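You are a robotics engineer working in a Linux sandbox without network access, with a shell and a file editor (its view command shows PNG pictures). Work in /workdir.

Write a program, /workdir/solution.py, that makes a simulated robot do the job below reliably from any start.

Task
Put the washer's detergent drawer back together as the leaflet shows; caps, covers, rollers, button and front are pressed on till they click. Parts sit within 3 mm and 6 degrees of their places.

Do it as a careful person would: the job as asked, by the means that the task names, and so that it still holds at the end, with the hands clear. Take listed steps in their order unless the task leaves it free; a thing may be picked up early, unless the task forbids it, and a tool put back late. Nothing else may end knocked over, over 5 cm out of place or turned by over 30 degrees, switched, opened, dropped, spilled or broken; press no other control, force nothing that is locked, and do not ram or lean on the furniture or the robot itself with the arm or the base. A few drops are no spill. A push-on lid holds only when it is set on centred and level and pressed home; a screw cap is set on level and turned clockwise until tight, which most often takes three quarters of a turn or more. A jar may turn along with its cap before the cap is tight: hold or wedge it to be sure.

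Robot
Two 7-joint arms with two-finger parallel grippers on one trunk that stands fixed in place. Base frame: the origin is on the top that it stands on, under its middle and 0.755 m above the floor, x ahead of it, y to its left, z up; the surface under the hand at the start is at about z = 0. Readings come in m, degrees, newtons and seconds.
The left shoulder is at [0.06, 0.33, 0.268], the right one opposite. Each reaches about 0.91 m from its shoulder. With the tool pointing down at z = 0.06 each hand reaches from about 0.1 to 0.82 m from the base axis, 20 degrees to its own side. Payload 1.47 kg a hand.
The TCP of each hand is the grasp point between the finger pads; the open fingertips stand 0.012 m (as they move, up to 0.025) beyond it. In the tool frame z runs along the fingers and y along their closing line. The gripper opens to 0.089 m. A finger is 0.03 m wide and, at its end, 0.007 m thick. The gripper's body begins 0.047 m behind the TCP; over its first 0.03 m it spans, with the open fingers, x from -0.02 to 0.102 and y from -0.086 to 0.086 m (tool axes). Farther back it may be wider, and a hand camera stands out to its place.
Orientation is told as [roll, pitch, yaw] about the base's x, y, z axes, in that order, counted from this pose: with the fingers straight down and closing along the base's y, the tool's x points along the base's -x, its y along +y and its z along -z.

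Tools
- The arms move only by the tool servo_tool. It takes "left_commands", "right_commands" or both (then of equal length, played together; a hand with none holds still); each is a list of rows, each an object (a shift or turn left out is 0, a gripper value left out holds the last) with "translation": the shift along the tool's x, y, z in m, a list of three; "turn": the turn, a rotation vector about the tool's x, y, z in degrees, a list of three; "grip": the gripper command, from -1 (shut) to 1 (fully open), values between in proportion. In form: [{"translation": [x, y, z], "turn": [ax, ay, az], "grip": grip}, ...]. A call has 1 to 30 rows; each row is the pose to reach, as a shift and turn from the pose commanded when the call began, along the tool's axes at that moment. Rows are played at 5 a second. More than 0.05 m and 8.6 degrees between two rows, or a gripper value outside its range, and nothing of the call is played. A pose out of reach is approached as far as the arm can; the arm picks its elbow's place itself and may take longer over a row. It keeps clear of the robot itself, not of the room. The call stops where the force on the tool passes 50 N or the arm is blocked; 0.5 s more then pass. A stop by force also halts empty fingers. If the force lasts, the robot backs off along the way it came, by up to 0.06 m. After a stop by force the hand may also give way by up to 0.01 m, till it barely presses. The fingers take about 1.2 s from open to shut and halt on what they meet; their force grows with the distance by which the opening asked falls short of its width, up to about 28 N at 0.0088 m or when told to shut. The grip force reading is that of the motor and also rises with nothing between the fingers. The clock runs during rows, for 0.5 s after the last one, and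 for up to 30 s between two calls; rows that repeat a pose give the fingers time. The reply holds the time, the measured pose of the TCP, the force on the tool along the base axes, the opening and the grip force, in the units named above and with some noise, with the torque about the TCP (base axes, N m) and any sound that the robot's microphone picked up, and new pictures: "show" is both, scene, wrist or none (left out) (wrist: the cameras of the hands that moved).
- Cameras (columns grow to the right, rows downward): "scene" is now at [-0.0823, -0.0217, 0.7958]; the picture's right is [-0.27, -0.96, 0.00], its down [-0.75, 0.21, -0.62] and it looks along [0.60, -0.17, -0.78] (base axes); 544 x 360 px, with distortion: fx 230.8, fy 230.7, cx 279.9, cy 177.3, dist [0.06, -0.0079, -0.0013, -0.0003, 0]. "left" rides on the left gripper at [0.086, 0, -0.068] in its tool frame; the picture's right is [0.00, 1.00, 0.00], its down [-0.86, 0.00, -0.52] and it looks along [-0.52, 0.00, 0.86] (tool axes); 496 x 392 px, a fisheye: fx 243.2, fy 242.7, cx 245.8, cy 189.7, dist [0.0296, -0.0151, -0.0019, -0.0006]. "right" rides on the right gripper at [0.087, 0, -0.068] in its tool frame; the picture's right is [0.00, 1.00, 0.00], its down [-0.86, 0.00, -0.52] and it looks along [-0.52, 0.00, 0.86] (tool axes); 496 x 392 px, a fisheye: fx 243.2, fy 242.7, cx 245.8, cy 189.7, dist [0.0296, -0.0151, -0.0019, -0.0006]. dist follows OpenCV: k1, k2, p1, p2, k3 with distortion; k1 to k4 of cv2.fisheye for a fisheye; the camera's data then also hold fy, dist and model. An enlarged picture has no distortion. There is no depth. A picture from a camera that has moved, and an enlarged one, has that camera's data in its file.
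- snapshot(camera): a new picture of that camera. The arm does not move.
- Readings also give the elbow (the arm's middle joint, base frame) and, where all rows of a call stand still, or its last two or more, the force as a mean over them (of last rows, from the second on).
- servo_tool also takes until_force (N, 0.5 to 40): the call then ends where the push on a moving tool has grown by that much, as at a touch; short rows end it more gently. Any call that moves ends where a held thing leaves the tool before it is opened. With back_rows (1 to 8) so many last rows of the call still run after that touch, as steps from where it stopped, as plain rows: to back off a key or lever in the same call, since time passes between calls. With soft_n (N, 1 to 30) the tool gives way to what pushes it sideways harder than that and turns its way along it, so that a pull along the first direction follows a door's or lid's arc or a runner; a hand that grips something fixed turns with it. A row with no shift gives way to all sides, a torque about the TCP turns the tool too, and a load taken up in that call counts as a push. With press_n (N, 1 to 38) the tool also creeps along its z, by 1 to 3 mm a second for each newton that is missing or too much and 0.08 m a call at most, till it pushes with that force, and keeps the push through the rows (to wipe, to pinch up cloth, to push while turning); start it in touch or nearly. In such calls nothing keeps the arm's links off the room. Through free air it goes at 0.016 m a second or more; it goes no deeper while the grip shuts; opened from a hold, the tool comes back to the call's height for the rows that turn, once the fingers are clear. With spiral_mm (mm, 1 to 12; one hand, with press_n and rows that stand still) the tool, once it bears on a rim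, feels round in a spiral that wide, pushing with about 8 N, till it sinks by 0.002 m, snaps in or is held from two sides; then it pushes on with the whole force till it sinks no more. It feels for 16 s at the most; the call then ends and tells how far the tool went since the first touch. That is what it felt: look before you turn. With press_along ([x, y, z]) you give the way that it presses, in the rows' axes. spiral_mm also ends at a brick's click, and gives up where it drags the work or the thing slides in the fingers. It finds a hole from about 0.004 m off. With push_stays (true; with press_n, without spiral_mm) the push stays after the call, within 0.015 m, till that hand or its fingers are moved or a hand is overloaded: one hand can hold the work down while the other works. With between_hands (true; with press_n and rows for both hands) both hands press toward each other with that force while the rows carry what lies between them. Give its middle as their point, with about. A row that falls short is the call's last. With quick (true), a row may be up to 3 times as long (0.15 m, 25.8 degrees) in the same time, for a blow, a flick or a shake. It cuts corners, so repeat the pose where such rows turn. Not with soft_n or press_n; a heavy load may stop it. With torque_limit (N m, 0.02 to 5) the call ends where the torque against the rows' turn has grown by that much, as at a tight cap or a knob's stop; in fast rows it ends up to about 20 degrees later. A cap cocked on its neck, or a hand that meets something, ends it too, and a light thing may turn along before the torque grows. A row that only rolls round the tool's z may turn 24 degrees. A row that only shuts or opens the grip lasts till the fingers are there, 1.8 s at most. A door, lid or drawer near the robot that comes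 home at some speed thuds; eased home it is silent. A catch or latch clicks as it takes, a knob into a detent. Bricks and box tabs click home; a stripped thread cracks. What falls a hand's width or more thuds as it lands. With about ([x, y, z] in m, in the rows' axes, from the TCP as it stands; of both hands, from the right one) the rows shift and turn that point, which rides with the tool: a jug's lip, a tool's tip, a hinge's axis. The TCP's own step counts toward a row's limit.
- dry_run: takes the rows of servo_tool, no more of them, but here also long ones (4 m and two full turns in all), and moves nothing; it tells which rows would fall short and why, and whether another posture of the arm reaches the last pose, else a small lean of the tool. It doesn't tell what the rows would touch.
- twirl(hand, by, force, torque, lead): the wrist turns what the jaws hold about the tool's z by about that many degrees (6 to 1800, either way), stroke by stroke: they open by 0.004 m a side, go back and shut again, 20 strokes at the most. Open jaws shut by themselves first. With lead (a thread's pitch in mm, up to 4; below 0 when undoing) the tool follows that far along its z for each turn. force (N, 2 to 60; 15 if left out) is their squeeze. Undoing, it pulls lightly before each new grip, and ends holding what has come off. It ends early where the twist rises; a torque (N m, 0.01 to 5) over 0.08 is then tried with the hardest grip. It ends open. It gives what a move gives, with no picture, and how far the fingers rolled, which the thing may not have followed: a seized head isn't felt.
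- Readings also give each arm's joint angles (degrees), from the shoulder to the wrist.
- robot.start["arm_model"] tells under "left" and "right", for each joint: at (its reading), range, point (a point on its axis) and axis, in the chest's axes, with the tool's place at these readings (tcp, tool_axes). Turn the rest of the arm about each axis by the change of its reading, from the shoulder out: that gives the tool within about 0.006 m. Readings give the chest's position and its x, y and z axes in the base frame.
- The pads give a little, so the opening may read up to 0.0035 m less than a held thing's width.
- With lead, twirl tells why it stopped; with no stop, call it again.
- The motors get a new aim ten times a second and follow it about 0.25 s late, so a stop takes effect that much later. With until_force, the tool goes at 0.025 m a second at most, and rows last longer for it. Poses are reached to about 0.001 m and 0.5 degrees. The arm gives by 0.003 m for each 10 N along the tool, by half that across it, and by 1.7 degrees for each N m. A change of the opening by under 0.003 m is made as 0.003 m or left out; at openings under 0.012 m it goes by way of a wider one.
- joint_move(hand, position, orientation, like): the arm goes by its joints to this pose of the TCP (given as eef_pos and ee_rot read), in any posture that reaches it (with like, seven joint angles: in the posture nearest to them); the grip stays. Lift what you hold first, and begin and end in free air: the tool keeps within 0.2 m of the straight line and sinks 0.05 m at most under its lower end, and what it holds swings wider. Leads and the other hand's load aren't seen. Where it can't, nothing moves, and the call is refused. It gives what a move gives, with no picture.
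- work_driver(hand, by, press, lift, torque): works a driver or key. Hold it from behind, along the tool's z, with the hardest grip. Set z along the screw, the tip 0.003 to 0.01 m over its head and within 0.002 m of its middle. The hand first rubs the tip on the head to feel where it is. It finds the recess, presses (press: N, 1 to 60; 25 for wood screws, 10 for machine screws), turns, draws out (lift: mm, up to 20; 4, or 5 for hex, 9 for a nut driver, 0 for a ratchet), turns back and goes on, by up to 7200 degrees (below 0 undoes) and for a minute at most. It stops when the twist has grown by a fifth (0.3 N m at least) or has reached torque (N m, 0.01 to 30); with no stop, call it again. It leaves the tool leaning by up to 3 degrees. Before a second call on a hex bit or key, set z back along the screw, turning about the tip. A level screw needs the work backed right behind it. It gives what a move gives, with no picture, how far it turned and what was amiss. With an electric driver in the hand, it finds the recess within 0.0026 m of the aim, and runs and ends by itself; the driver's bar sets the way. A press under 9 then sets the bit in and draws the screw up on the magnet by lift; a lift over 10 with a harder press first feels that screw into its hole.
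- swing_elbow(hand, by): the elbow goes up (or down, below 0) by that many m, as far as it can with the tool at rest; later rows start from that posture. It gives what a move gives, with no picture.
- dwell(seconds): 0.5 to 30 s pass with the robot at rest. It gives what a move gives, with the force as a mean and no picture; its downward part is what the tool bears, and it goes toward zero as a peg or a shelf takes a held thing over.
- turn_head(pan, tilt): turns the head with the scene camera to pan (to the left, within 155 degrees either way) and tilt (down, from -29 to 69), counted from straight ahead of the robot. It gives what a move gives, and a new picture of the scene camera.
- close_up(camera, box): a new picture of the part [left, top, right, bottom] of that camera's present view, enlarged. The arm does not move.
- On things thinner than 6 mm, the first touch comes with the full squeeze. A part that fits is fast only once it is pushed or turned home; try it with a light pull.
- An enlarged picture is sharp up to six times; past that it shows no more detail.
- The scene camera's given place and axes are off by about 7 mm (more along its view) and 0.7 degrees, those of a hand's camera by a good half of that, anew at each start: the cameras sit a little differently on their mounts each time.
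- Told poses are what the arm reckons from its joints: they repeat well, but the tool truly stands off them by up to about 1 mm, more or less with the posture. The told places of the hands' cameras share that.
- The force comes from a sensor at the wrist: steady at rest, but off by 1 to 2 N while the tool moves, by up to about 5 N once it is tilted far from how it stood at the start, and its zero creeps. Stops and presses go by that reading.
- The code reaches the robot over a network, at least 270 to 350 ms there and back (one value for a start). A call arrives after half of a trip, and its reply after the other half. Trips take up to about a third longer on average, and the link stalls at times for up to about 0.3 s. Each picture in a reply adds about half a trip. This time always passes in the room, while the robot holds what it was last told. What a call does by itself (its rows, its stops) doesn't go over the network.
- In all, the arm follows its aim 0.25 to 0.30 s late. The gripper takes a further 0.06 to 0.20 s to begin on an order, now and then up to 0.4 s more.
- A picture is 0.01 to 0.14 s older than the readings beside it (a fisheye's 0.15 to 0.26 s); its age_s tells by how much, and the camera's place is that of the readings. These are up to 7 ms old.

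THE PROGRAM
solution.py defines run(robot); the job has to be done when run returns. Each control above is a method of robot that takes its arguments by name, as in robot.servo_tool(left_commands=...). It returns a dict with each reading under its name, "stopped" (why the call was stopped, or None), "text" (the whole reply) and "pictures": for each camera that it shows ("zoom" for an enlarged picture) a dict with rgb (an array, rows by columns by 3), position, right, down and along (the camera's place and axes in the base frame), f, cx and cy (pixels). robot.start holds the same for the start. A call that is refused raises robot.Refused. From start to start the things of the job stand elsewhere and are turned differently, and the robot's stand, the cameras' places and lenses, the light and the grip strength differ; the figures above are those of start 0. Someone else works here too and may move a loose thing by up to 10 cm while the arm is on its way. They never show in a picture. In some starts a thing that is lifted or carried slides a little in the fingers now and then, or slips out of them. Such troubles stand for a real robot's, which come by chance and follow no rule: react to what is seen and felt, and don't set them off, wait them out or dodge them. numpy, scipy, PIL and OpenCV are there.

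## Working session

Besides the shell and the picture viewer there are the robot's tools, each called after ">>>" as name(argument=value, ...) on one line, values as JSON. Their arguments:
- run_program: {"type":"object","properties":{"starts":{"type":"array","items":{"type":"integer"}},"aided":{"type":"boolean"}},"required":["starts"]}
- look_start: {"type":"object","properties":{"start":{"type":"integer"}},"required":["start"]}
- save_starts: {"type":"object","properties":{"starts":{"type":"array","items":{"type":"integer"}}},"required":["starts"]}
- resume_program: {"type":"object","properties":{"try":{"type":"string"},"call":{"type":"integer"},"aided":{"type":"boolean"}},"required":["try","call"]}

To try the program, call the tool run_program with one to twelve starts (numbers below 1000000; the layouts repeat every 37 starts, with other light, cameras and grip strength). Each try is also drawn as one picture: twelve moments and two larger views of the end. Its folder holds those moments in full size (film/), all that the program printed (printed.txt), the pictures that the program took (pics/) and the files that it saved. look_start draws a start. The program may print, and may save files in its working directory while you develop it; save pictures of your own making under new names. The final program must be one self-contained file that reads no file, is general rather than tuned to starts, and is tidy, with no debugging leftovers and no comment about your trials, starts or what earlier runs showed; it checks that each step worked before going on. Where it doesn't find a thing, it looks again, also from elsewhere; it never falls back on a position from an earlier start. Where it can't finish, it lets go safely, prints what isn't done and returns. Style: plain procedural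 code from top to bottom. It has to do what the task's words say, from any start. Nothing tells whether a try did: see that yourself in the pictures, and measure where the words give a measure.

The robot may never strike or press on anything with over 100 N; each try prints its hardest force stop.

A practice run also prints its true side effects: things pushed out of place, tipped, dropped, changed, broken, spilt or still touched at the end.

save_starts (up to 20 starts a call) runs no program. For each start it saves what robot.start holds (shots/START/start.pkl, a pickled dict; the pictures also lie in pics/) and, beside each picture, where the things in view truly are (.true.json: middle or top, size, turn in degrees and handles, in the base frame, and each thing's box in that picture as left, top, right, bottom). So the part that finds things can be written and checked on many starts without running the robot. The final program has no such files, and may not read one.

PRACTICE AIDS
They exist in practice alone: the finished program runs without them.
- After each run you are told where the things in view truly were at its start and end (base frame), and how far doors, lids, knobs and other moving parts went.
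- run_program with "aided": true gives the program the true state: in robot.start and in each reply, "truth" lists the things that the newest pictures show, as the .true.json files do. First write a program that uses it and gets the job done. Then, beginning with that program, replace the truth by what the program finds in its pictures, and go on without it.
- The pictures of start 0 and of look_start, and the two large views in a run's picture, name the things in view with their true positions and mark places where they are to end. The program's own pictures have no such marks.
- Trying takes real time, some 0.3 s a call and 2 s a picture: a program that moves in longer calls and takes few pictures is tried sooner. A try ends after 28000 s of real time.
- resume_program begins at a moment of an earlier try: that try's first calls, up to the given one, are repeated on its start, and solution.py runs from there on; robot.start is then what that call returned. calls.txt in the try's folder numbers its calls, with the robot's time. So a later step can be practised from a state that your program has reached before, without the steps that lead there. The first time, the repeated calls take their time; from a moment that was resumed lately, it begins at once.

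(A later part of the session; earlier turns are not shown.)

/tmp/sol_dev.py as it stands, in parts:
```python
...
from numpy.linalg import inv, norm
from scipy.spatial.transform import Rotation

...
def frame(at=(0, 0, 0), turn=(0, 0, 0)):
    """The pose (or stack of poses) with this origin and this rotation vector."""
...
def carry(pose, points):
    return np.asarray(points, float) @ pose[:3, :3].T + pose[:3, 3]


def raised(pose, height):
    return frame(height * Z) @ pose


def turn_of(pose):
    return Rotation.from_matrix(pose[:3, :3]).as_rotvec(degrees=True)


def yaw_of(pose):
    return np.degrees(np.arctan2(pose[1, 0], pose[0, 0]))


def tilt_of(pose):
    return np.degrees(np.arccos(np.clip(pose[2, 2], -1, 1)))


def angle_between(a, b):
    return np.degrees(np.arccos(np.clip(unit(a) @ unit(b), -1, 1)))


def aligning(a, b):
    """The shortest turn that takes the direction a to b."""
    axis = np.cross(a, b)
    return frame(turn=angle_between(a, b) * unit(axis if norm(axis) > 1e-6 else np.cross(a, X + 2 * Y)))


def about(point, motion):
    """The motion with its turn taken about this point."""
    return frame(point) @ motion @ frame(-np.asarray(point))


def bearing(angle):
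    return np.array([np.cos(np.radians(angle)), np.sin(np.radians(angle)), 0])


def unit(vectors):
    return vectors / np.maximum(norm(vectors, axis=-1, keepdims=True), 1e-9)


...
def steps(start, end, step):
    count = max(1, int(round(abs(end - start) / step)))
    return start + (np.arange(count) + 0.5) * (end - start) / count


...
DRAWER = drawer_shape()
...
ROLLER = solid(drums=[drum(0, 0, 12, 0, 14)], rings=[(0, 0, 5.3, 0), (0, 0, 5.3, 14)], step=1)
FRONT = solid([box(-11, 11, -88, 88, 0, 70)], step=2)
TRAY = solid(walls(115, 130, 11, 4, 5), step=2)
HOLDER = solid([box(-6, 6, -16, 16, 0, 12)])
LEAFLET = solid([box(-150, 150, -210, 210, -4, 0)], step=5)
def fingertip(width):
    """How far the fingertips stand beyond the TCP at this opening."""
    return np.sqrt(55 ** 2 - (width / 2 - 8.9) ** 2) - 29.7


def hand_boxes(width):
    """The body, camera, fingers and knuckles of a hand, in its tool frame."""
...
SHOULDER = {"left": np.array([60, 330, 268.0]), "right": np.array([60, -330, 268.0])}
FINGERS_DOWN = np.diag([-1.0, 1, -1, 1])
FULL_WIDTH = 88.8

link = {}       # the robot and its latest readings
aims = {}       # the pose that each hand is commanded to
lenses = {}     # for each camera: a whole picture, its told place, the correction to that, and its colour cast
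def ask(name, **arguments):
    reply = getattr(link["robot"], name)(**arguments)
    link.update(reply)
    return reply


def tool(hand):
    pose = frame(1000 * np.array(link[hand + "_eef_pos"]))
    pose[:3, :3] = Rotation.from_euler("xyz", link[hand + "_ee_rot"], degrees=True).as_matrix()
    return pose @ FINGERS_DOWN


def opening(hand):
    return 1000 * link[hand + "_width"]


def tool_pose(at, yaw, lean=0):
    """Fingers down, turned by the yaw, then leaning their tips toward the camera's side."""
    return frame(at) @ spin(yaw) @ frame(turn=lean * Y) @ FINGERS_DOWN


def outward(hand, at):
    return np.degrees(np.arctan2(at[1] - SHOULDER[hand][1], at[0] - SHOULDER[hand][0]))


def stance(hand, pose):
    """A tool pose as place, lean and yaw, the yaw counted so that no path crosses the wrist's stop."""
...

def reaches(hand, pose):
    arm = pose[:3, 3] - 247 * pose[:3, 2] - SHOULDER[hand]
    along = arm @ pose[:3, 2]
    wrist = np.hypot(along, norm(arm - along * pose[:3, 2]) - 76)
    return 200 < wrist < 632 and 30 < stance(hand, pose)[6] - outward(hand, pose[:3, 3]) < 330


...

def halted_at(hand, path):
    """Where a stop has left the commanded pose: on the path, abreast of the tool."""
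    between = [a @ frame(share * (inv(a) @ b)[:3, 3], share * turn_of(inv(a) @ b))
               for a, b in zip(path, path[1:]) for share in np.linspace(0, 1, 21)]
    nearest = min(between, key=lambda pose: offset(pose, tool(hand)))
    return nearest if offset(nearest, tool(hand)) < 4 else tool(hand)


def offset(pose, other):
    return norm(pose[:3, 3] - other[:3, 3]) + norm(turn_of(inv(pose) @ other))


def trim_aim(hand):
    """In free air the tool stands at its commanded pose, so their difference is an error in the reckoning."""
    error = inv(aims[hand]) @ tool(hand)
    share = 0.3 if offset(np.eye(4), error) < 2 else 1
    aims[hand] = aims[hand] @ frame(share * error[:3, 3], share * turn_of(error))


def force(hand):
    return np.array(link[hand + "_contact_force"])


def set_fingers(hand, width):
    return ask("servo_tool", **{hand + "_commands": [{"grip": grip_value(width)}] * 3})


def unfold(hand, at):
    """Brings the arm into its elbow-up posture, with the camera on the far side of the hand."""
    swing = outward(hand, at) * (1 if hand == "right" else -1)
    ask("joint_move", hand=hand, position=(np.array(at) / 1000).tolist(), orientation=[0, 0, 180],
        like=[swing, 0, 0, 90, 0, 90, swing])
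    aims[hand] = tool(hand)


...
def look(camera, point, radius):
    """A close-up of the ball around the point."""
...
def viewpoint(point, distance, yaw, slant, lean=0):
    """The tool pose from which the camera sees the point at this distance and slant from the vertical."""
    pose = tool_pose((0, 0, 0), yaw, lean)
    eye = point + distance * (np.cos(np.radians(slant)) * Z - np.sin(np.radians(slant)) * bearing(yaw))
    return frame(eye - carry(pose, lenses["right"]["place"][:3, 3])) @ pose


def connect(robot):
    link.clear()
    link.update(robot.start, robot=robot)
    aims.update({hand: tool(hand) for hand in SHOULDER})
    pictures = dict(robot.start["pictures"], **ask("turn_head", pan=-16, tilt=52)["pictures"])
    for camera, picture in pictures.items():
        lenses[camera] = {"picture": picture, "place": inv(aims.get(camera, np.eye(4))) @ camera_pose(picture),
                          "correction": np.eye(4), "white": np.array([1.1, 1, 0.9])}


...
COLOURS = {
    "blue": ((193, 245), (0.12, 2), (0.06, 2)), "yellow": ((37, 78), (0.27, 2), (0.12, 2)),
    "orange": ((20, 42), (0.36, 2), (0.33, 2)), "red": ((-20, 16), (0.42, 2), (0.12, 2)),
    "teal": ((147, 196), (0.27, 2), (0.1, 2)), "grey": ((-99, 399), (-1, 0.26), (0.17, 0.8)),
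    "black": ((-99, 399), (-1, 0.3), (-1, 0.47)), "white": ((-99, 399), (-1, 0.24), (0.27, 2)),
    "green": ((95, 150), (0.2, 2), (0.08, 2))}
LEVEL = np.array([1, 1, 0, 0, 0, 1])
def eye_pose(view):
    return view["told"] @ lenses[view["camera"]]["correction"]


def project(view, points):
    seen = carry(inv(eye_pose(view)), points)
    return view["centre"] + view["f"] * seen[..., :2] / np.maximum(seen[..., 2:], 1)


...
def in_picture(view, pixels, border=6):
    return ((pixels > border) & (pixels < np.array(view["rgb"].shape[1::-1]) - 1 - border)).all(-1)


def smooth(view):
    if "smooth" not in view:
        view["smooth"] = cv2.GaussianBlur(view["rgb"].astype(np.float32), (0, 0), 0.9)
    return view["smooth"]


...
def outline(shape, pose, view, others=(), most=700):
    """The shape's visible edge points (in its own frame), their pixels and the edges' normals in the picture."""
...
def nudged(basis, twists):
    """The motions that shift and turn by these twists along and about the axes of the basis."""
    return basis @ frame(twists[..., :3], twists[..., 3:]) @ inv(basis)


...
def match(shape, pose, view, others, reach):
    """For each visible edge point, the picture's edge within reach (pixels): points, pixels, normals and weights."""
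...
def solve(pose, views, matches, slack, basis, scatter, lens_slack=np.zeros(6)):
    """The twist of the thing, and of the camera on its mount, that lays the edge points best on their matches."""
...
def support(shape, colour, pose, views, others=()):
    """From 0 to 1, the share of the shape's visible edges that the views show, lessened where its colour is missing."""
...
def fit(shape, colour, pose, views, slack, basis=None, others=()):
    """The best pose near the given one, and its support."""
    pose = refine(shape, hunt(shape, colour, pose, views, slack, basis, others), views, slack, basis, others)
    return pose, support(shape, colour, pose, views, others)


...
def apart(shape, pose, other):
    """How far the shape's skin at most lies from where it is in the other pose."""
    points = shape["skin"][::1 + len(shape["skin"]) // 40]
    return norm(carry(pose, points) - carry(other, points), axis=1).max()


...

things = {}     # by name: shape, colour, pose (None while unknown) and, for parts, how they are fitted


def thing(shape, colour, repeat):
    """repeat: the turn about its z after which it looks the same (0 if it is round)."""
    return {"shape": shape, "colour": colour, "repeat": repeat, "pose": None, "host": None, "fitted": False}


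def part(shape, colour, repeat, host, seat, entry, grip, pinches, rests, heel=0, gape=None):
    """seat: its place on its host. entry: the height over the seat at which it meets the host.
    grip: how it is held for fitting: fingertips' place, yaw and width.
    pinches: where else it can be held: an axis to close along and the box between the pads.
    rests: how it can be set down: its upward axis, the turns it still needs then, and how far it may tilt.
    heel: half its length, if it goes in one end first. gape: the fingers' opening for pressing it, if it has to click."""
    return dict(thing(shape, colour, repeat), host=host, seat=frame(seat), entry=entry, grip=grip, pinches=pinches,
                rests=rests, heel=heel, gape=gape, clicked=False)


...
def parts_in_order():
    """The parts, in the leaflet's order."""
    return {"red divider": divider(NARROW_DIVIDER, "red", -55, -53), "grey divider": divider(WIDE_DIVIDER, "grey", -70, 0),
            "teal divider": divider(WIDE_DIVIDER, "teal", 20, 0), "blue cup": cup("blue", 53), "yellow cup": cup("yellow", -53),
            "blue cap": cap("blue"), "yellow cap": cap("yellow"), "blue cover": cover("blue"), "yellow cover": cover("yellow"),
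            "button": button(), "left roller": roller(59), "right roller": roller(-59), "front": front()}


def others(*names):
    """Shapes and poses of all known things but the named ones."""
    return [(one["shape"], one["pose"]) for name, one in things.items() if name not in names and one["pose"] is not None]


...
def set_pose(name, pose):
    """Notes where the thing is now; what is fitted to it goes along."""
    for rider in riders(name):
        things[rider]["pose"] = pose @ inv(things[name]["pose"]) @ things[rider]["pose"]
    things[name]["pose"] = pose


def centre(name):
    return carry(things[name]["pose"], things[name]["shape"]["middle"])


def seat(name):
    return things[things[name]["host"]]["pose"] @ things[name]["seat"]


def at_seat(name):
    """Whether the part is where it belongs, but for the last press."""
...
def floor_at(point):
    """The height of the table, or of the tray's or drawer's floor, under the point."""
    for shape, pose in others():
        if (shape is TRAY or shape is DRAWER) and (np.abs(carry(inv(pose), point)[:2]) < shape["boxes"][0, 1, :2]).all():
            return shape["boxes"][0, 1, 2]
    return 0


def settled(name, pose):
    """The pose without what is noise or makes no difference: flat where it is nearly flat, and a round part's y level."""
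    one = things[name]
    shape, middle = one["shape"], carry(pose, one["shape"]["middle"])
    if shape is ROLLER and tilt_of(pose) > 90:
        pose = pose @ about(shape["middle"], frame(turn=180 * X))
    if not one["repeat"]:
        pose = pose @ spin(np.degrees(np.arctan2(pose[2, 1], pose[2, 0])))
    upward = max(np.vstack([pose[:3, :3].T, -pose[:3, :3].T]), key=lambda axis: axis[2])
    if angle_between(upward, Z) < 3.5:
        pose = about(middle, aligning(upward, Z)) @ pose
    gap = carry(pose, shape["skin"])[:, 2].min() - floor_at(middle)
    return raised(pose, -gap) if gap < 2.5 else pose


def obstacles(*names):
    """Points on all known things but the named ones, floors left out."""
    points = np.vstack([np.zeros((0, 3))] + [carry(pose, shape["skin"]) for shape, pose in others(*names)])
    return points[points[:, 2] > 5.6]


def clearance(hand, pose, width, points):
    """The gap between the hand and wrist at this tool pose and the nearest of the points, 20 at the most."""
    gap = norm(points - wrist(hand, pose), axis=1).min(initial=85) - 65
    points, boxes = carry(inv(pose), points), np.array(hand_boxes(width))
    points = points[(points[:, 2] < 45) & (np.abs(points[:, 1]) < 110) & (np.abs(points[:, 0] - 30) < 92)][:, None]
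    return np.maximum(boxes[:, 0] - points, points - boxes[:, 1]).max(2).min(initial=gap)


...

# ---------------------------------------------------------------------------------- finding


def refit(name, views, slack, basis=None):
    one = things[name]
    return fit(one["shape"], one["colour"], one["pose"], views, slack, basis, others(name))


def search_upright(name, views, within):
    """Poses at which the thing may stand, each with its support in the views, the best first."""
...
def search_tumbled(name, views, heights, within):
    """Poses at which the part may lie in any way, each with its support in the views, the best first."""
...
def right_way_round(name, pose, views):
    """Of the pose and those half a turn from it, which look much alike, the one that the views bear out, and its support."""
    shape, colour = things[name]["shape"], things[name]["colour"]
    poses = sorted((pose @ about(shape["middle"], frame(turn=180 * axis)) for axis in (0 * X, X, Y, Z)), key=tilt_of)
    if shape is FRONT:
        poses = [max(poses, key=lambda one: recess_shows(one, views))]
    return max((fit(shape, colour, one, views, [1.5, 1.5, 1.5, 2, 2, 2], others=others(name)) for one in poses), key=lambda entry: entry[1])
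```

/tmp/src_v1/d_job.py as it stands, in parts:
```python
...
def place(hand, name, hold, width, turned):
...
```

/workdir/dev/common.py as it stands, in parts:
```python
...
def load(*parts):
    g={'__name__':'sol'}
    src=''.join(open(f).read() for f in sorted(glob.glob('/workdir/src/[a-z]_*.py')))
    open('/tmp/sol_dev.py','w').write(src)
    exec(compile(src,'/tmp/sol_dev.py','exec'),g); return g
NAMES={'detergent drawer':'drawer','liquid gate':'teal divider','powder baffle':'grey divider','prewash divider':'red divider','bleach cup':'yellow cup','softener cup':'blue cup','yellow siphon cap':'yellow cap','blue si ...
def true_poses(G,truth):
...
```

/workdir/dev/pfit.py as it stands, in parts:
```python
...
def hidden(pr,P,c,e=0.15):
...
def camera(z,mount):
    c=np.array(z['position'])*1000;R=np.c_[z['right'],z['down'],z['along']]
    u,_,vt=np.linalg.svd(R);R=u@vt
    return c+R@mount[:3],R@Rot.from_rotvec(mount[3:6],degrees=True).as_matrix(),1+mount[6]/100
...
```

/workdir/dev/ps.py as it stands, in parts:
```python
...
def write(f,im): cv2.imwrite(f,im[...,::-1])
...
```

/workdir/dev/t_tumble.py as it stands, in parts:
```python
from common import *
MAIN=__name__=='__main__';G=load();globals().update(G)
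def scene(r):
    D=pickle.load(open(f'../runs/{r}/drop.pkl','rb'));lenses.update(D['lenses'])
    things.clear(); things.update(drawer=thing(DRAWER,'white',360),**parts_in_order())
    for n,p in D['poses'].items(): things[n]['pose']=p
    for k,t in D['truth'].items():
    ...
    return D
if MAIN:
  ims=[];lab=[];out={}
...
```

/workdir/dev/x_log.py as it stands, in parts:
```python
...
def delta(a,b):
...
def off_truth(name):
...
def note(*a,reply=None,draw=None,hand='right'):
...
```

>>> run_program(starts=[4])

```text
start 4: the program ran to its end; ended at 7 s after 6 calls; force stops 0; side effects: none; picture: runs/017_start4/film.png
truly, at the start (base frame, m): detergent drawer middle [0.509, -0.227, 0.024], turned 95.0 degrees; liquid gate middle [0.52, -0.635, 0.035], turned 86.0 degrees; powder baffle middle [0.525, -0.555, 0.035], turned 86.0 degrees; prewash divider middle [0.53, -0.48, 0.035], turned 86.0 degrees; bleach cup middle [0.475, -0.04, 0.031], turned 90.0 degrees; softener cup middle [0.475, 0.033, 0.031], turned 90.0 degrees; yellow siphon cap middle [0.493, 0.107, 0.036], turned 90.0 degrees; yellow cup cover middle [0.578, -0.036, 0.018], turned 90.0 degrees; guide roller middle [0.59, -0.567, 0.012], turned 86.0 degrees; blue siphon cap middle [0.437, 0.107, 0.036], turned 90.0 degrees; blue cup cover middle [0.578, 0.037, 0.018], turned 90.0 degrees; guide roller middle [0.594, -0.503, 0.012], turned 86.0 degrees; release button middle [0.57, 0.115, 0.019], turned 90.0 degrees; drawer front panel middle [0.457, -0.556, 0.04], turned 86.0 degrees; green drying tray middle [0.51, 0.045, 0.006], turned 90.0 degrees; detergent drawer leaflet middle [0.26, -0.25, 0.133], turned 90.0 degrees
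truly, at the end (base frame, m): detergent drawer middle [0.509, -0.227, 0.024], turned 95.0 degrees; liquid gate middle [0.52, -0.635, 0.035], turned 86.0 degrees; powder baffle middle [0.525, -0.555, 0.035], turned 86.0 degrees; prewash divider middle [0.53, -0.48, 0.035], turned 86.0 degrees; bleach cup middle [0.475, -0.04, 0.031], turned 90.0 degrees; softener cup middle [0.475, 0.033, 0.031], turned 90.0 degrees; yellow siphon cap middle [0.493, 0.107, 0.036], turned 90.0 degrees; yellow cup cover middle [0.578, -0.036, 0.018], turned 90.0 degrees; guide roller middle [0.59, -0.567, 0.012], turned 86.0 degrees; blue siphon cap middle [0.437, 0.107, 0.036], turned 90.0 degrees; blue cup cover middle [0.578, 0.037, 0.018], turned 90.0 degrees; guide roller middle [0.594, -0.503, 0.012], turned 86.0 degrees; release button middle [0.57, 0.115, 0.019], turned 90.0 degrees; drawer front panel middle [0.457, -0.556, 0.04], turned 86.0 degrees; green drying tray middle [0.51, 0.045, 0.006], turned 90.0 degrees; detergent drawer leaflet middle [0.26, -0.25, 0.133], turned 90.0 degrees
{'stopped': None, 'text': 'every row is in reach', 'every row is in reach': '', 'pictures': {}}
{'stopped': None, 'text': "right hand would fall short: row 2 (row 2: the arm would meet the robot's body; short by 0.12 m and 0.0 degrees; no clear posture reaches the last pose from here)", 'pictures': {}}
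{'stopped': None, 'text': 'every row is in reach', 'every row is in reach': '', 'pictures': {}}
{'stopped': None, 'text': 'right hand would fall short: row 1 (row 1: the arm is stretched; short by 0.001 m and 38.0 degrees; no clear posture reaches the last pose from here)', 'pictures': {}}
```

```bash
cd /workdir; python3 - <<'E'
import re
p='src/b_arms.py'; s=open(p).read()
s=s.replace('''FULL_WIDTH = 88.8
''','''FULL_WIDTH = 88.8
HAND = "right"  # the one that fits the parts
''')
s=s.replace('''    link.update(reply)
    return reply
''','''    link.update(reply)
    link["clicks"] += "snap" in str(reply.get("heard"))
    return reply
''')
a=s.index('def reaches('); b=s.index('def halted_at(')
s=s[:a]+'''def lean_of(pose):
    return angle_between(pose[:3, 2], -Z)


def drawn_back(pose, distance):
    return pose @ frame(-distance * Z)


def wrist(hand, pose):
    """The middle of the wrist, which sits beside the tool's axis, toward the shoulder."""
    arm = SHOULDER[hand] - carry(pose, -247 * Z)
    return SHOULDER[hand] - arm + 76 * unit(arm - (arm @ pose[:3, 2]) * pose[:3, 2])


def reaches(hand, pose):
    return 200 < norm(wrist(hand, pose) - SHOULDER[hand]) < 632 and 30 < stance(hand, pose)[6] - outward(hand, pose[:3, 3]) < 330


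def grip_value(width):
    return float(np.clip(2 * width / FULL_WIDTH - 1, -1, 1))


def route(hand, start, goals, pace=35, rest=0):
    """Poses at most pace mm apart that lead through the goals, with rest more at each."""
    path, here = [], stance(hand, start)
    for goal in goals:
        change = stance(hand, goal) - here
        count = int(max(1, np.ceil(norm(change[:3]) / pace), np.ceil((norm(change[3:6]) + abs(change[6])) / min(8, 2 * pace))))
        for step in here + change * np.arange(1, count + 1)[:, None] / count:
            path.append(frame(step[:3], step[3:6]) @ spin(step[6]) @ FINGERS_DOWN)
        path += path[-1:] * rest
        here = here + change
    return path


def rows_for(hand, path):
    return [{"translation": (step[:3, 3] / 1000).tolist(), "turn": turn_of(step).tolist()} for step in inv(aims[hand]) @ np.array(path)]


def passable(hand, *goals):
    """Whether the arm could follow the tool through the goals."""
    path = route(hand, aims[hand], goals)
    rows = rows_for(hand, path[::-1 - len(path) // 30][::-1])
    return "fall short" not in link["robot"].dry_run(**{hand + "_commands": rows})["text"]


def move(hand, *goals, width=None, pace=35, rest=1, **options):
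    """Takes the tool through the goals. Returns whether it was ended by the touch that the options ask for."""
    path = route(hand, aims[hand], goals, pace, rest)
    while path:
        start = aims[hand]
        count = next((i for i, pose in enumerate(path[:30]) if norm(turn_of(inv(start) @ pose)) > 165), min(30, len(path)))
        rows = rows_for(hand, path[:count])
        if width is not None:
            rows[0]["grip"] = grip_value(width)
        stopped = ask("servo_tool", **{hand + "_commands": rows}, **options)["stopped"]
        if stopped and "as much as was asked" in stopped:
            aims[hand] = halted_at(hand, [start] + path[:count])
            return True
        if stopped:
            aims[hand] = tool(hand)
            raise RuntimeError(stopped)
        aims[hand], path = path[count - 1], path[count:]
    return False


'''+s[b:]
s=s.replace('''    link.update(robot.start, robot=robot)''','''    link.update(robot.start, robot=robot, clicks=0)''')
s=s.replace('''    return ask("servo_tool", **{hand + "_commands": [{"grip": grip_value(width)}] * 3})''','''    ask("servo_tool", **{hand + "_commands": [{"grip": grip_value(width)}] * 3})''')
s=s.replace('lenses["right"]["place"]','lenses[HAND]["place"]')
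open(p,'w').write(s)

p='src/d_things.py'; s=open(p).read()
s=s.replace('''things = {}     # by name: shape, colour, pose (None while unknown) and, for parts, how they are fitted
''','''things = {}     # by name: shape, colour, pose (None while unknown) and, for parts, how they are fitted
held = {}       # the part in the hand: its name, its hold (the tool's pose in its frame) and the opening
''')
s=s.replace("gape=gape, clicked=False)","gape=gape, clicked=False, missed=[])")
s=s.replace('''    if not one["repeat"]:
        pose = pose @ spin(np.degrees(np.arctan2(pose[2, 1], pose[2, 0])))
    upward''','''    if not one["repeat"] and 3.5 < tilt_of(pose) < 176.5:
        pose = pose @ spin(np.degrees(np.arctan2(pose[2, 1], pose[2, 0])))
    upward''')
a=s.index('def clearance(')
s=s[:a]+'''def clearance(pose, width, points, hand=HAND):
    """The gap between the hand and wrist at this tool pose and the nearest of the points, 20 at the most."""
    gap = norm(points - wrist(hand, pose), axis=1).min(initial=85) - 65
    points, boxes = carry(inv(pose), points), np.array(hand_boxes(width))
    points = points[(points[:, 2] < 45) & (np.abs(points[:, 1]) < 110) & (np.abs(points[:, 0] - 30) < 92)][:, None]
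    return np.maximum(boxes[:, 0] - points, points - boxes[:, 1]).max(2).min(initial=gap)


def lowest(pose, width):
    """The height of the hand's lowest point at this tool pose, with a margin for all but the fingers."""
    heights = (np.array(hand_boxes(width)) * pose[2, :3]).min(1).sum(1)
    return pose[2, 3] + min(heights[:3].min() - 6, heights[3:].min())


# ---------------------------------------------------------------------------------- travelling


def overhead(*poses):
    """The height of the TCP at which the hand, and what it holds, passes over all parts in each of these poses."""
    top = max([75] + [carry(pose, shape["skin"])[:, 2].max() for shape, pose in others("leaflet", held.get("name"))])
    bottoms = [lowest(pose, 40) - pose[2, 3] for pose in poses]
    if held:
        bottoms += [carry(pose @ inv(held["hold"]), things[held["name"]]["shape"]["skin"])[:, 2].min() - pose[2, 3] for pose in poses]
    return top + 13 - min(bottoms)


def aloft(pose, height=None):
    """The pose, raised to this height if it is lower; without one, so far that it is over all parts."""
    return raised(pose, max(0, (height or overhead(pose)) - pose[2, 3]))


def go(*goals, **options):
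    """Moves the working hand and keeps track of what it holds. Returns whether it touched something."""
    try:
        touched = move(HAND, *goals, **options)
    finally:
        if held:
            things[held["name"]]["pose"] = tool(HAND) @ inv(held["hold"])
    if held and opening(HAND) < held["width"] - 1.5:
        raise RuntimeError("it has slipped out of the fingers")
    return touched


def travel(goal, width=None):
    """Goes up till it is over all parts, across, and down to the goal."""
    here, way = aims[HAND], [goal]
    if norm(here[:2, 3] - goal[:2, 3]) + norm(turn_of(inv(here) @ goal)) > 12:
        height = overhead(here, *route(HAND, here, way))
        way = [aloft(here, height)] * int(here[2, 3] < height - 1) + [aloft(goal, height)] * int(goal[2, 3] < height - 1) + way
    go(*way, width=width, pace=24 if held else 42)
    missed = offset(goal, tool(HAND))
    trim_aim(HAND)
    if missed > 8:
        raise RuntimeError("the arm has fallen short")
'''
open(p,'w').write(s)

p='src/e_finding.py'; s=open(p).read()
s=s.replace('''- finding

''','''- finding

SEEN = 0.4      # the least support with which a thing counts as seen
SWEEP = [np.array([530, y, 20.0]) for y in (-200, -490, 90)]    # where the camera is aimed to cover the table

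''',1)
s=s.replace('''    return max((fit(shape, colour, one, views, [1.5, 1.5, 1.5, 2, 2, 2], others=others(name)) for one in poses), key=lambda entry: entry[1])
''','''    found = [fit(shape, colour, one, views, [1.5, 1.5, 1.5, 2, 2, 2], others=others(name)) for one in poses]
    return max(found, key=lambda entry: (entry[1] - 0.25) * sum(len(outline(shape, entry[0], view, others(name))[0]) for view in views))


def best(found):
    return max(found, key=lambda entry: entry[1], default=(None, 0))


def recognise(name, views, within, sure):
    """The part's best pose in the circle and its support. The search ends with a support that is sure."""
    one, around = things[name], others(name)
    guesses = [one["pose"], seat(name) if things[one["host"]]["pose"] is not None else None]
    found = [fit(one["shape"], one["colour"], pose, views, [2, 2, 2, 2, 2, 2], others=around) for pose in guesses if pose is not None]
    if best(found)[1] < sure:
        found += [fit(one["shape"], one["colour"], pose, views, [1.5, 1.5, 1.5, 2, 2, 2], others=around)
                  for pose, _ in search_upright(name, views, within)[:3]]
    for first, heights in (0, [12, 34]), (1, [20, 56]), (2, [8, 42]):
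        if first < len(views) and best(found)[1] < (min(sure, 0.55) if first else sure):
            found += search_tumbled(name, views[first:] + views[:first], heights, within)
    pose, seen = best([entry for entry in found if carry(entry[0], one["shape"]["skin"])[:, 2].min() > -6])
    if seen > SEEN / 2 and one["repeat"] == 360:
        pose, seen = right_way_round(name, pose, views)
    note(name, "recognised", round(seen, 2), sorted((round(entry[1], 2) for entry in found), reverse=True)[:5])
    return (settled(name, pose), seen) if seen > 0 else (None, 0)


def views_of(point, radius, distance, slant, count=3):
    """Close-ups of the ball around the point from so many sides."""
    views, around = [], obstacles(held.get("name"))
    for yaws in (180, 150, 210), (270, 300, 240, 320), (90, 60, 120, 40):
        poses = [aloft(viewpoint(point, distance, outward(HAND, point) + yaw, slant - lean / 2, lean)) for lean in (0, 20, 40) for yaw in yaws]
        poses = [pose for pose in poses if reaches(HAND, pose) and clearance(pose, FULL_WIDTH, around) > 8]
        if poses and len(views) < count:
            travel(poses[0], width=None if held else FULL_WIDTH)
            views.append(look(HAND, point, radius))
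    return views


def inspect(name, point, radius):
    """Looks closely for the part around the point, and at its neighbours there. Returns whether it is there."""
    one, point = things[name], np.r_[point[:2], 20]
    views = views_of(point, radius + one["shape"]["radius"], 215, 28)
    if not views:
        return False
    last, one["pose"] = one["pose"], None
    for other, neighbour in things.items():
        if neighbour["host"] and neighbour["pose"] is not None and not neighbour["fitted"] and norm(centre(other) - point) < radius + 30:
            pose, seen = recognise(other, views, (centre(other), 60), 0.5)
            if seen > SEEN:
                neighbour["pose"] = pose
    one["pose"] = last
    pose, seen = recognise(name, views, (point, radius), 0.9)
    one["pose"] = pose if seen > SEEN else None
    note(name, "inspected", point.round(), round(seen, 2), off_truth(name), draw=(views[0], [name]))
    return seen > SEEN


def find(name):
    """Looks for the part where it was last, then around there, then all over the table."""
    spots = list(SWEEP)
    if things[name]["pose"] is not None:
        last = centre(name)
        if inspect(name, last, 70):
            return
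        spots = [np.r_[last[:2], 20]] + sorted(spots, key=lambda spot: norm(spot - last))
    for spot in spots + [spot + shift for shift in (130 * X, -130 * X) for spot in SWEEP] + [SWEEP[1] - 200 * Y, SWEEP[2] + 150 * Y]:
        views = views_of(spot, 230, 330, 22, 2)
        pose, seen = recognise(name, views, (spot, 230), 0.6) if views else (None, 0)
        if seen > 0.7 * SEEN:
            things[name]["pose"] = pose
            if inspect(name, centre(name), 35):
                return
    raise RuntimeError("it is nowhere to be seen")


def find_drawer():
    """Looks for the drawer, from high above the table. Returns the views that show it."""
    for spot in SWEEP:
        travel(aloft(viewpoint(spot, 400, outward(HAND, spot) + 170, 8, 0)))
        views = [look(HAND, spot, 300)]
        pose, seen = best(search_upright("drawer", views, (spot, 300)))
        note("drawer found", round(seen, 2))
        if seen > SEEN:
            set_pose("drawer", pose)
            return views
    raise RuntimeError("the drawer is nowhere to be seen")


def follow_drawer(views, slack=2):
    """Notes where the views show the drawer now. Returns whether they show it."""
    pose, seen = refit("drawer", views, [slack, slack, 0.4, 0.15, 0.15, slack / 2])
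    note("drawer", round(seen, 2), delta(things["drawer"]["pose"], pose))
    if seen > SEEN:
        set_pose("drawer", pose)
    return seen > SEEN


def calibrate(camera, views, drawer_slack, lens_slack):
    """Finds how the camera sits on its mount from views of the drawer. Returns the drawer's support then."""
    lens, pose, around = lenses[camera], things["drawer"]["pose"], others("drawer")
    shift = max(1, 1.3 * lens_slack[0], np.radians(lens_slack[3]) * norm(eye_pose(views[0])[:3, 3] - pose[:3, 3]))
    matches = [match(DRAWER, refit("drawer", [view], [shift] * 3 + [lens_slack[3]] * 3)[0], view, around, 2.5) for view in views]
    if drawer_slack:
        pose = frame(pose[:3, 3] * [1, 1, 0], yaw_of(pose) * Z)
    for scatter in 6, 1, 0.7:
        basis = frame(pose[:3, 3])
        twist = solve(pose, views, matches, drawer_slack * LEVEL, basis, scatter, lens_slack)
        pose = nudged(basis, twist[:6]) @ pose
        lens["correction"] = lens["correction"] @ frame(twist[6:9], twist[9:])
        matches = [match(DRAWER, pose, view, around, 2.5) for view in views]
    set_pose("drawer", pose)
    return support(DRAWER, "white", pose, views, around)


def balance(view):
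    """Takes the camera's colour cast from the drawer, which is grey."""
    pixels = project(view, carry(things["drawer"]["pose"], DRAWER["skin"] * [0.7, 0.7, 0] + 30 * Z))
    columns, rows = np.round(pixels[in_picture(view, pixels)]).astype(int).T
    colours = smooth(view)[rows, columns]
    lenses[view["camera"]]["white"] = np.median(colours / colours.mean(1, keepdims=True), 0)
    for colour in COLOURS:
        view.pop(colour, None)


def head_view(point):
    """A close-up of the head's camera, lined up with the drawer as the hand's camera has it. None if that is hidden."""
    view, before = look("scene", point, 100), lenses["scene"]["correction"]
    seen = calibrate("scene", [view], 0, [0, 0, 0, 0.15, 0.15, 0])
    note("head", round(seen, 2), delta(before, lenses["scene"]["correction"]))
    if seen > SEEN:
        return [view]
    lenses["scene"]["correction"] = before
    return []


def calibrate_cameras():
    """Measures the drawer from all sides, and with it the hand's and the head's camera."""
    for _ in range(3):
        views = find_drawer()
        for yaw, slant, lean, distance in (250, 25, 0, 300), (180, 5, -15, 230), (110, 25, 0, 300), (150, 35, 12, 250):
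            pose = viewpoint(centre("drawer"), distance, yaw, slant, lean)
            if reaches(HAND, pose):
                travel(pose)
                views.insert(0, look(HAND, centre("drawer"), 150))
        lenses[HAND]["correction"] = lenses["scene"]["correction"] = np.eye(4)
        seen = calibrate(HAND, views, 20, [5, 5, 5, 0.6, 0.6, 0.6])
        note("calibrated", round(seen, 2), delta(np.eye(4), lenses[HAND]["correction"]), off_truth("drawer"))
        if min(support(DRAWER, "white", things["drawer"]["pose"], [view]) for view in views) > 0.8 * SEEN:
            balance(views[len(views) // 2])
            travel(viewpoint(SWEEP[1], 330, 160, 22))
            view = look("scene", centre("drawer"), 150)
            seen = calibrate("scene", [view], 0, [7, 7, 12, 0.7, 0.7, 0.7])
            note("head", round(seen, 2), delta(np.eye(4), lenses["scene"]["correction"]))
            balance(view)
            return
    raise RuntimeError("the drawer can't be measured")


def survey(names):
    """Finds the trays, the parts that stand on them, and the holders in which the dividers stand."""
    zones = []
    for spot in SWEEP[1:]:
        views, tray = views_of(spot, 220, 330, 22, 2), f"tray {len(zones)}"
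        things[tray] = thing(TRAY, "green", 180)
        pose, seen = best(search_upright(tray, views, (spot, 200)))
        if seen > SEEN / 2:
            things[tray]["pose"] = frame(pose[:3, 3] * [1, 1, 0], yaw_of(pose) * Z)
        note(tray, round(seen, 2), pose[:3, 3].round(), round(yaw_of(pose)))
        zones.append((views, (spot, 220)))
    for name in sorted(names, key=lambda name: -things[name]["shape"]["radius"]):
        pose, seen, views = best([entry + (views,) for views, within in zones for entry in search_upright(name, views, within)] + [(None, 0, [])])
        if seen > SEEN:
            things[name]["pose"] = settled(name, right_way_round(name, pose, views)[0] if name == "front" else pose)
            if "divider" in name:
                things["holder of " + name] = dict(thing(HOLDER, "green", 180), pose=things[name]["pose"])
        note(name, round(seen, 2), off_truth(name))
    for views, _ in zones:
        note(draw=(views[0], list(things)))
''')
s=s.replace("as the hand's camera has it. None if that is hidden.","as the hand's camera has it, in a list; none if the drawer is hidden.")
open(p,'w').write(s)
E
cat > src/f_plans.py <<'E'


# ---------------------------------------------------------------------------------- planning


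def roomy(width):
    """The least opening at which the fingers pass a thing of this width."""
    return max(12, width + 6)


def floor_under(pose, width):
    """The height of the higher of the floors under the two fingertips."""
    return max(floor_at(carry(pose, (0, side * (width / 2 + 4), fingertip(width)))) for side in (-1, 1))


def take_cost(name, take, width, around, own):
    """How awkward it is to take the part at this tool pose; None if it can't be done."""
    if not (reaches(HAND, take) and reaches(HAND, raised(take, 100))):
        return None
    if clearance(take, width + 1, own) < 0 or clearance(take, roomy(width), own) < 0:
        return None
    room = clearance(take, roomy(width), around)
    way = (raised(drawn_back(take, 28), height) for height in (0, 20, 45))
    if room < 0.5 or any(clearance(pose, roomy(width), np.vstack([around, own])) < 0.5 for pose in way):
        return None
    return max(0, 6 - room) + 8 * sum(offset(take, missed) < 25 for missed in things[name]["missed"]) + twist_cost(take)


def twist_cost(pose):
    """How far the wrist is from the middle of its ranges."""
    return abs(stance(HAND, pose)[6] - outward(HAND, pose[:3, 3]) - 180) / 90 + lean_of(pose) / 25


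def surroundings(name):
    """Points on the things near the part, and on the part itself."""
    around = obstacles(name)
    return around[norm(around - centre(name), axis=1) < 400], carry(things[name]["pose"], things[name]["shape"]["skin"])


def usual_holds(name):
    """Ways to take the part from above by its proper grip: cost, hold and width."""
    one, points = things[name], surroundings(name)
    tips, yaw, width = one["grip"]
    for turn in range(0, 360, 180 if one["repeat"] else 15):
        for shift in (0, 4) if one["shape"] is ROLLER else (0,):
            hold = tool_pose(tips, yaw + turn) @ frame((shift, 0, -fingertip(width)))
            take = one["pose"] @ hold
            if lean_of(take) < 40 and lowest(take, width) > floor_under(take, width) + 0.5:
                cost = take_cost(name, take, width, *points)
                if cost is not None:
                    yield cost + shift / 4, hold, width


def pinch_holds(name):
    """All other ways to take the part as it lies: cost, hold and width."""
    one, points = things[name], surroundings(name)
    for axis, corners in one["pinches"]:
        corners, spans = np.array(corners), [steps(low, high, 1) for low, high in zip(*corners)]
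        width, spans[axis] = np.ptp(corners[:, axis]), [corners[:, axis].mean()]
        face = np.stack(np.meshgrid(*spans), -1).reshape(-1, 3)
        for turn in range(0, 360, 30 if axis == 1 and not one["repeat"] else 360):
            pose = one["pose"] @ spin(turn)
            for closing in pose[:3, axis] * [[1], [-1]][:2 if one["repeat"] or axis == 2 else 1]:
                if abs(closing[2]) < (0.7 if one["repeat"] or axis == 2 else 0.3):
                    attitude, down = np.eye(4), unit(closing[2] * closing - Z)
                    attitude[:3, :3] = np.c_[np.cross(closing, down), closing, down]
                    for lean in 0, 15, -15, 25, -25, 35, -35, 45, 55, 65:
                        yield from pinches_along(name, attitude @ frame(turn=lean * Y), carry(pose, face), width, points)


def pinches_along(name, attitude, face, width, points):
    """For a few lines of approach at this attitude of the tool, the deepest pinch on the face: cost, hold and width."""
    across, sideways, along = (face @ attitude[:3, :3]).T
    for line in across.mean() + np.array([0, -1, 1, -2, 2]) * max(6.5, np.ptp(across) / 5):
        between = np.abs(across - line) < 14.5
        if not between.any():
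            continue
        for depth in 22, 14, 8, 4:
            take = attitude @ frame((line, sideways[0], along[between].min() + depth - fingertip(width)))
            take = drawn_back(take, max(0, floor_under(take, width) + 0.4 - min(lowest(take, width), lowest(take, roomy(width)))) / -take[2, 2])
            pad = face[between & (along < take[:3, 3] @ take[:3, 2] + fingertip(width))]
            cost = take_cost(name, take, width, *points) if len(pad) >= 5 else None
            if cost is not None:
                lever = norm(pad.mean(0) - centre(name)) * things[name]["shape"]["radius"] / 1200
                yield cost + 12 / np.sqrt(len(pad)) + lever, inv(things[name]["pose"]) @ take, width
                break


def release_height(name, put, width, around):
    """How far over its seat the fingers have to let the part go; None if they can't bring it far enough."""
    heights = range(0, max(1, things[name]["entry"] - 14), 2) if things[name]["shape"] is not FRONT else [0]
    return next((height for height in heights if all(clearance(raised(put, height + more), roomy(width), around) > 1 for more in (0, 15))), None)


def fitting_plan(name, holds):
    """The best of the holds with which the part can be fitted: hold, width, and its turn on its seat. None if there is none."""
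    one, target, around, options = things[name], seat(name), obstacles(name), []
    for cost, hold, width in holds:
        for turned in (spin(turn) for turn in range(0, 360, one["repeat"] or 15)):
            put = target @ turned @ hold
            if lean_of(put) < 46 and reaches(HAND, put) and reaches(HAND, raised(put, 80)):
                swing = abs(stance(HAND, put)[6] - stance(HAND, one["pose"] @ hold)[6])
                options.append((cost + twist_cost(put) + lean_of(put) / 15 + swing / 120, hold, width, turned))
    plans = []
    for cost, hold, width, turned in sorted(options, key=lambda option: option[0])[:1500]:
        if plans and cost > min(plan[0] for plan in plans):
            break
        put = target @ turned @ hold
        short = release_height(name, put, width, around)
        if short is not None:
            plans.append((cost + short / 5 + 2 * max(0, 2.5 - clearance(raised(put, short), roomy(width), around)), hold, width, turned))
    return min(plans, key=lambda plan: plan[0])[1:] if plans else None


def ways_to_rest(name, hold, width):
    """How the part can be set down from this hold: cost and its pose with the floor at z = 0. The nearer to upright, the cheaper."""
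    shape = things[name]["shape"]
    for upward, turns, give in things[name]["rests"]:
        pose = aligning(upward, Z) @ frame(-shape["middle"])
        lean = lean_of(pose @ hold)
        tilt = min(give, max(0, lean - 25))
        pose = frame(turn=tilt * unit(np.cross((pose @ hold)[:3, 2], -Z))) @ pose
        pose = raised(pose, -carry(pose, shape["skin"])[:, 2].min())
        if lean - tilt < 66 and lowest(pose @ hold, roomy(width)) > 0.3:
            yield 30 * turns + (lean - tilt) / 12 + tilt / 8, pose


def free_spots(name):
    """Places on the trays and between them, the nearest and roomiest first, and a search tree of what stands around."""
    trays = [pose for shape, pose in others() if shape is TRAY] + [things["drawer"]["pose"]]
    corners = np.vstack([carry(pose, [(x, y, 0) for x in (-100, 100) for y in (-115, 115)]) for pose in trays])
    spots = np.stack(np.meshgrid(*[steps(low, high, 20) for low, high in zip(corners.min(0), corners.max(0))]), -1).reshape(-1, 3)
    spots = spots[(np.abs(carry(inv(trays[-1]), spots)) > [130, 80, 1]).any(1)]
    tree = cKDTree(obstacles(name)[:, :2])
    room = tree.query(spots[:, :2])[0]
    order = np.argsort(norm(spots - centre(name), axis=1) / 8 - np.minimum(room, 75))
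    chosen = []
    for spot in spots[order][room[order] > 30]:
        if reaches(HAND, tool_pose(spot + 120 * Z, outward(HAND, spot) + 180)) and all(norm(spot - other) > 45 for other in chosen):
            chosen.append(spot)
    return [spot + floor_at(spot) * Z for spot in chosen[:24]], tree


def place_to_rest(name, hold, width, resting, spots, tree, around):
    """The part's pose on the best free spot at which it can be set down in this way; None if there is none."""
    one, options = things[name], []
    before = stance(HAND, one["pose"] @ hold)[6]
    for rank, spot in enumerate(spots):
        for pose in (frame(spot, yaw * Z) @ resting for yaw in range(0, 360, 30)):
            put = pose @ hold
            if reaches(HAND, put) and reaches(HAND, raised(put, 100)):
                pointing_away = max(0, pose[:3, 2] @ bearing(outward(HAND, spot)))
                options.append((rank / 5 + twist_cost(put) + abs(stance(HAND, put)[6] - before) / 90 + 4 * pointing_away, pose))
    for _, pose in sorted(options, key=lambda option: option[0]):
        if tree.query(carry(pose, one["shape"]["skin"][::5])[:, :2])[0].min() > 14 and all(
                clearance(drawn_back(pose @ hold, back), width + 14, around) > 5 for back in (0, 28)):
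            return pose
    return None


def resting_plans(name, holds):
    """Ways to take the part and set it down nearer to upright, the best first: hold, width and its pose then."""
    options = [(cost + more, hold, width, resting) for cost, hold, width in holds for more, resting in ways_to_rest(name, hold, width)]
    spots, tree = free_spots(name)
    around, hopeless = obstacles(name), []
    for _, hold, width, resting in sorted(options, key=lambda option: option[0]):
        if len(hopeless) < 40 and all(offset(resting @ hold, other) > 12 for other in hopeless):
            pose = place_to_rest(name, hold, width, resting, spots, tree, around)
            if pose is not None:
                yield hold, width, pose
            hopeless.append(resting @ hold)
E
cat > src/g_handling.py <<'E'


# ---------------------------------------------------------------------------------- handling


def take(name, hold, width):
    """Measures the part from close by, grips it and lifts it."""
    one, around = things[name], obstacles(name)
    hover = drawn_back(one["pose"] @ hold, 28)
    aside = [aloft(raised(hover, 22) @ frame(side * 60 * Y)) for side in (-1, 1)]
    aside = [pose for pose in sorted(aside, key=lambda pose: norm(pose[:3, 3] - SHOULDER[HAND]))
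             if reaches(HAND, pose) and clearance(pose, 70, around) > 5]
    hover = raised(hover, 22) if clearance(raised(hover, 22), 70, around) > 5 else aloft(hover)
    views = []
    for pose in aside[:1] + [hover]:
        travel(pose, width=70)
        views.append(look(HAND, centre(name), one["shape"]["radius"] + 25))
    pose, seen = refit(name, views, [3, 3, 0.5, 0.7, 0.7, 2.5])
    note(name, "seen", round(seen, 2), delta(one["pose"], pose), off_truth(name), stance(HAND, pose @ hold).round(), width, draw=(views[0], [name]))
    if seen < SEEN or apart(one["shape"], pose, one["pose"]) > 12:
        raise RuntimeError("it isn't where it was")
    one["pose"] = settled(name, pose)
    grip = one["pose"] @ hold
    one["missed"].append(grip)
    gape = max(14, width + 12) if clearance(grip, width + 12, around) > 1.5 else roomy(width)
    set_fingers(HAND, gape)
    on_floor = lowest(grip, width) < floor_under(grip, width) + 1.2
    touched = go(drawn_back(grip, 28), pace=10, rest=0, until_force=8) or go(raised(grip, 2 * on_floor), pace=5, until_force=5)
    if on_floor and not touched:
        touched = go(raised(grip, -5), pace=1.5, until_force=2.5)
    note(name, "down", touched, on_floor, delta(grip, tool(HAND)))
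    if touched and offset(grip, tool(HAND)) > 4.5:
        go(drawn_back(aims[HAND], 20), pace=10)
        raise RuntimeError("the hand has met something on its way down")
    set_fingers(HAND, width - 5)
    note(name, "gripped", opening(HAND), force(HAND))
    if abs(opening(HAND) - width) > 2:
        set_fingers(HAND, gape)
        go(drawn_back(aims[HAND], 20), pace=10)
        raise RuntimeError("the fingers haven't got it properly")
    one["missed"].pop()
    held.update(name=name, hold=inv(one["pose"]) @ tool(HAND), width=opening(HAND))
    go(aloft(aims[HAND]), pace=10, rest=0)


def let_go():
    width = held["width"]
    held.clear()
    set_fingers(HAND, roomy(width))
    go(drawn_back(aims[HAND], 28), pace=10, rest=0)


def set_down(pose):
    """Lowers the held part to this pose, till it touches, and lets it go."""
    put = pose @ held["hold"]
    travel(raised(put, 20))
    touched = go(raised(put, -10), pace=2.5, until_force=2.5)
    note(held["name"], "set down", touched, delta(put, tool(HAND)), stance(HAND, put).round(), round(tilt_of(pose)))
    let_go()


def set_right(name, holds):
    """Sets the part down on a free spot, upright or a quarter turn nearer to that."""
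    for hold, width, pose in resting_plans(name, holds):
        grip, put = things[name]["pose"] @ hold, pose @ hold
        if passable(HAND, aloft(grip), grip, raised(grip, 110), raised(put, 110), put):
            take(name, hold, width)
            set_down(pose)
            return
    raise RuntimeError("there is no way to take it as it lies")


def measure_at_seat(name):
    """Measures the host and the held part in the same pictures."""
    one, host = things[name], things[name]["host"]
    views = [look(HAND, seat(name)[:3, 3] + one["entry"] * Z, 110), look(HAND, centre(name) - 8 * Z, one["shape"]["radius"] + 22)]
    if not follow_drawer(views):
        return False
    if host != "drawer":
        pose, seen = refit(host, views, [0.7, 0.5, 0.3, 0.2, 0.2, 0.5])
        note(host, round(seen, 2), delta(seat(host), pose))
        if seen > SEEN:
            set_pose(host, pose)
    views = views[1:] + head_view((centre(name) + centre("drawer")) / 2)
    basis = tool(HAND) @ frame(15 * Z)
    found = [refit(name, views, [2.5 * slide, 0.7, 2 * slide, 0.4, 2.5 * slide, 0.5], basis) for slide in (1, 3.5)]
    pose, seen = found[found[1][1] > found[0][1] + 0.04]
    note(name, "in hand", [round(entry[1], 2) for entry in found], delta(basis, pose @ inv(one["pose"]) @ basis), draw=(views[-1], [name]))
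    if seen < SEEN:
        return False
    one["pose"], held["hold"] = pose, inv(pose) @ tool(HAND)
    return True


def enter(name, turned, spread):
    """Feels the held part into the mouth of its seat, up to spread mm off. Returns its pose at the seat, or None."""
    one, hold, depth = things[name], turned @ held["hold"], 4.5
    heel, entry = one["heel"], one["entry"]
    if heel:
        shifts = [side * spread * Y for side in (0, 0.35, -0.35, 0.7, -0.7)]
        tipped = frame((heel - 2.5, 0, 0), (6 if heel > 40 else 10) * Y) @ frame(-heel * X)
    else:
        shifts, tipped = [0 * X] + [spread * bearing(angle + 20 * spread) for angle in range(0, 360, 60)], np.eye(4)
    if one["shape"] is FRONT and go(*[raised(seat(name) @ frame(2 * X) @ hold, entry + more) for more in (15, 7)], pace=4, until_force=4):
        return None
    for shift in shifts:
        target = seat(name) @ frame(shift)
        put = target @ tipped @ hold
        if go(raised(put, entry + 5), raised(put, entry + 2), pace=5, rest=0, until_force=6):
            return None
        go(raised(put, entry - depth), pace=1.5, until_force=3)
        note(name, "enter", np.round(shift, 1), delta(raised(target @ tipped, entry), tool(HAND) @ inv(hold)), force(HAND))
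        if tool(HAND)[2, 3] - put[2, 3] < entry - depth + 1.8:
            if heel:
                target = target @ frame(1.2 * X)
                go(raised(target @ frame(2.5 * X) @ tipped @ hold, entry - depth + 0.7), pace=2, rest=0)
                go(raised(target @ hold, entry - depth + 0.7), pace=1.5, until_force=5)
                note(name, "level", delta(raised(target, entry), tool(HAND) @ inv(hold)), force(HAND))
            return target @ turned
        go(raised(aims[HAND], 4), pace=4, rest=0)
    return None


def insert(name, turned):
    """Carries the held part to its seat, puts it in and lets it go."""
    one = things[name]
    rim = things[one["host"]]["shape"]["boxes"][1, 1, 2] - one["seat"][2, 3]
    for spread in 1.5, 2.2, 2.8:
        travel(aloft(seat(name) @ turned @ held["hold"]))
        if not follow_drawer([look(HAND, seat(name)[:3, 3] + one["entry"] * Z, 130)], 4):
            find_drawer()
            continue
        travel(raised(seat(name) @ turned @ held["hold"], max(one["entry"], rim, 20) + 12))
        if not measure_at_seat(name):
            continue
        short = release_height(name, seat(name) @ turned @ held["hold"], held["width"], obstacles(name))
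        if short is None:
            raise RuntimeError("it has slid too far in the fingers")
        target, clicks = enter(name, turned, spread), link["clicks"]
        if target is not None:
            put = raised(target @ held["hold"], short)
            for push in 6, 12:
                go(raised(put, 0 if short else -1.5), pace=3, until_force=push)
                note(name, "in", short, delta(put, tool(HAND)), force(HAND))
                if tool(HAND)[2, 3] - put[2, 3] < (2 if one["gape"] is None else 3.5):
                    let_go()
                    one["pose"], one["clicked"] = seat(name) @ turned, link["clicks"] > clicks
                    return
        go(aloft(aims[HAND]), pace=6, rest=0)
    raise RuntimeError("it doesn't go in")


def press(name):
    """Presses on the part with the fingertips, ever harder, till it clicks."""
    one, gape = things[name], things[name]["gape"]
    spot = carry(seat(name), (-4 * bool(gape), 0, one["shape"]["skin"][:, 2].max() + fingertip(gape)))
    top = min((tool_pose(spot, yaw_of(seat(name)) + yaw + 90 * (not gape)) for yaw in (0, 180)), key=twist_cost)
    travel(raised(top, 16), width=None)
    set_fingers(HAND, gape)
    clicks, idle = link["clicks"], force(HAND)
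    touched = go(raised(top, -5), pace=2.5, until_force=3)
    proud = tool(HAND)[2, 3] - top[2, 3]
    note(name, "touch", touched, round(proud, 1))
    top = raised(top, proud)
    if touched and proud < 6:
        for _ in range(14):
            push = force(HAND) - idle
            if link["clicks"] > clicks or push[2] > 40.5:
                break
            # The arm gives under the push, upward and away from its shoulder; the command makes up for both.
            give = min(6, 43 - push[2]) * (0.55 * Z + 0.28 * bearing(outward(HAND, spot)))
            shift = (0.7 * (top[:3, 3] - tool(HAND)[:3, 3]) + 0.15 * push) * [1, 1, 0] - give
            go(frame(shift) @ about(aims[HAND][:3, 3], frame(turn=0.7 * turn_of(top @ inv(tool(HAND))))) @ aims[HAND], pace=2.5, rest=2)
            note(name, "press", (force(HAND) - idle).round(1), (tool(HAND)[:3, 3] - top[:3, 3]).round(1), link["clicks"] - clicks)
    go(top, raised(top, 25), pace=8, rest=0)
    if link["clicks"] == clicks:
        raise RuntimeError("it hasn't clicked")
    one["clicked"] = True


def check(name):
    """Makes sure by sight that the part sits in its place."""
    here = aloft(aims[HAND])
    travel(min((here @ frame(side * 35 * Y) for side in (-1, 1)), key=lambda pose: norm(pose[:3, 3] - SHOULDER[HAND])), width=70)
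    views = [look(HAND, centre(name), things[name]["shape"]["radius"] + 50)]
    if not follow_drawer(views):
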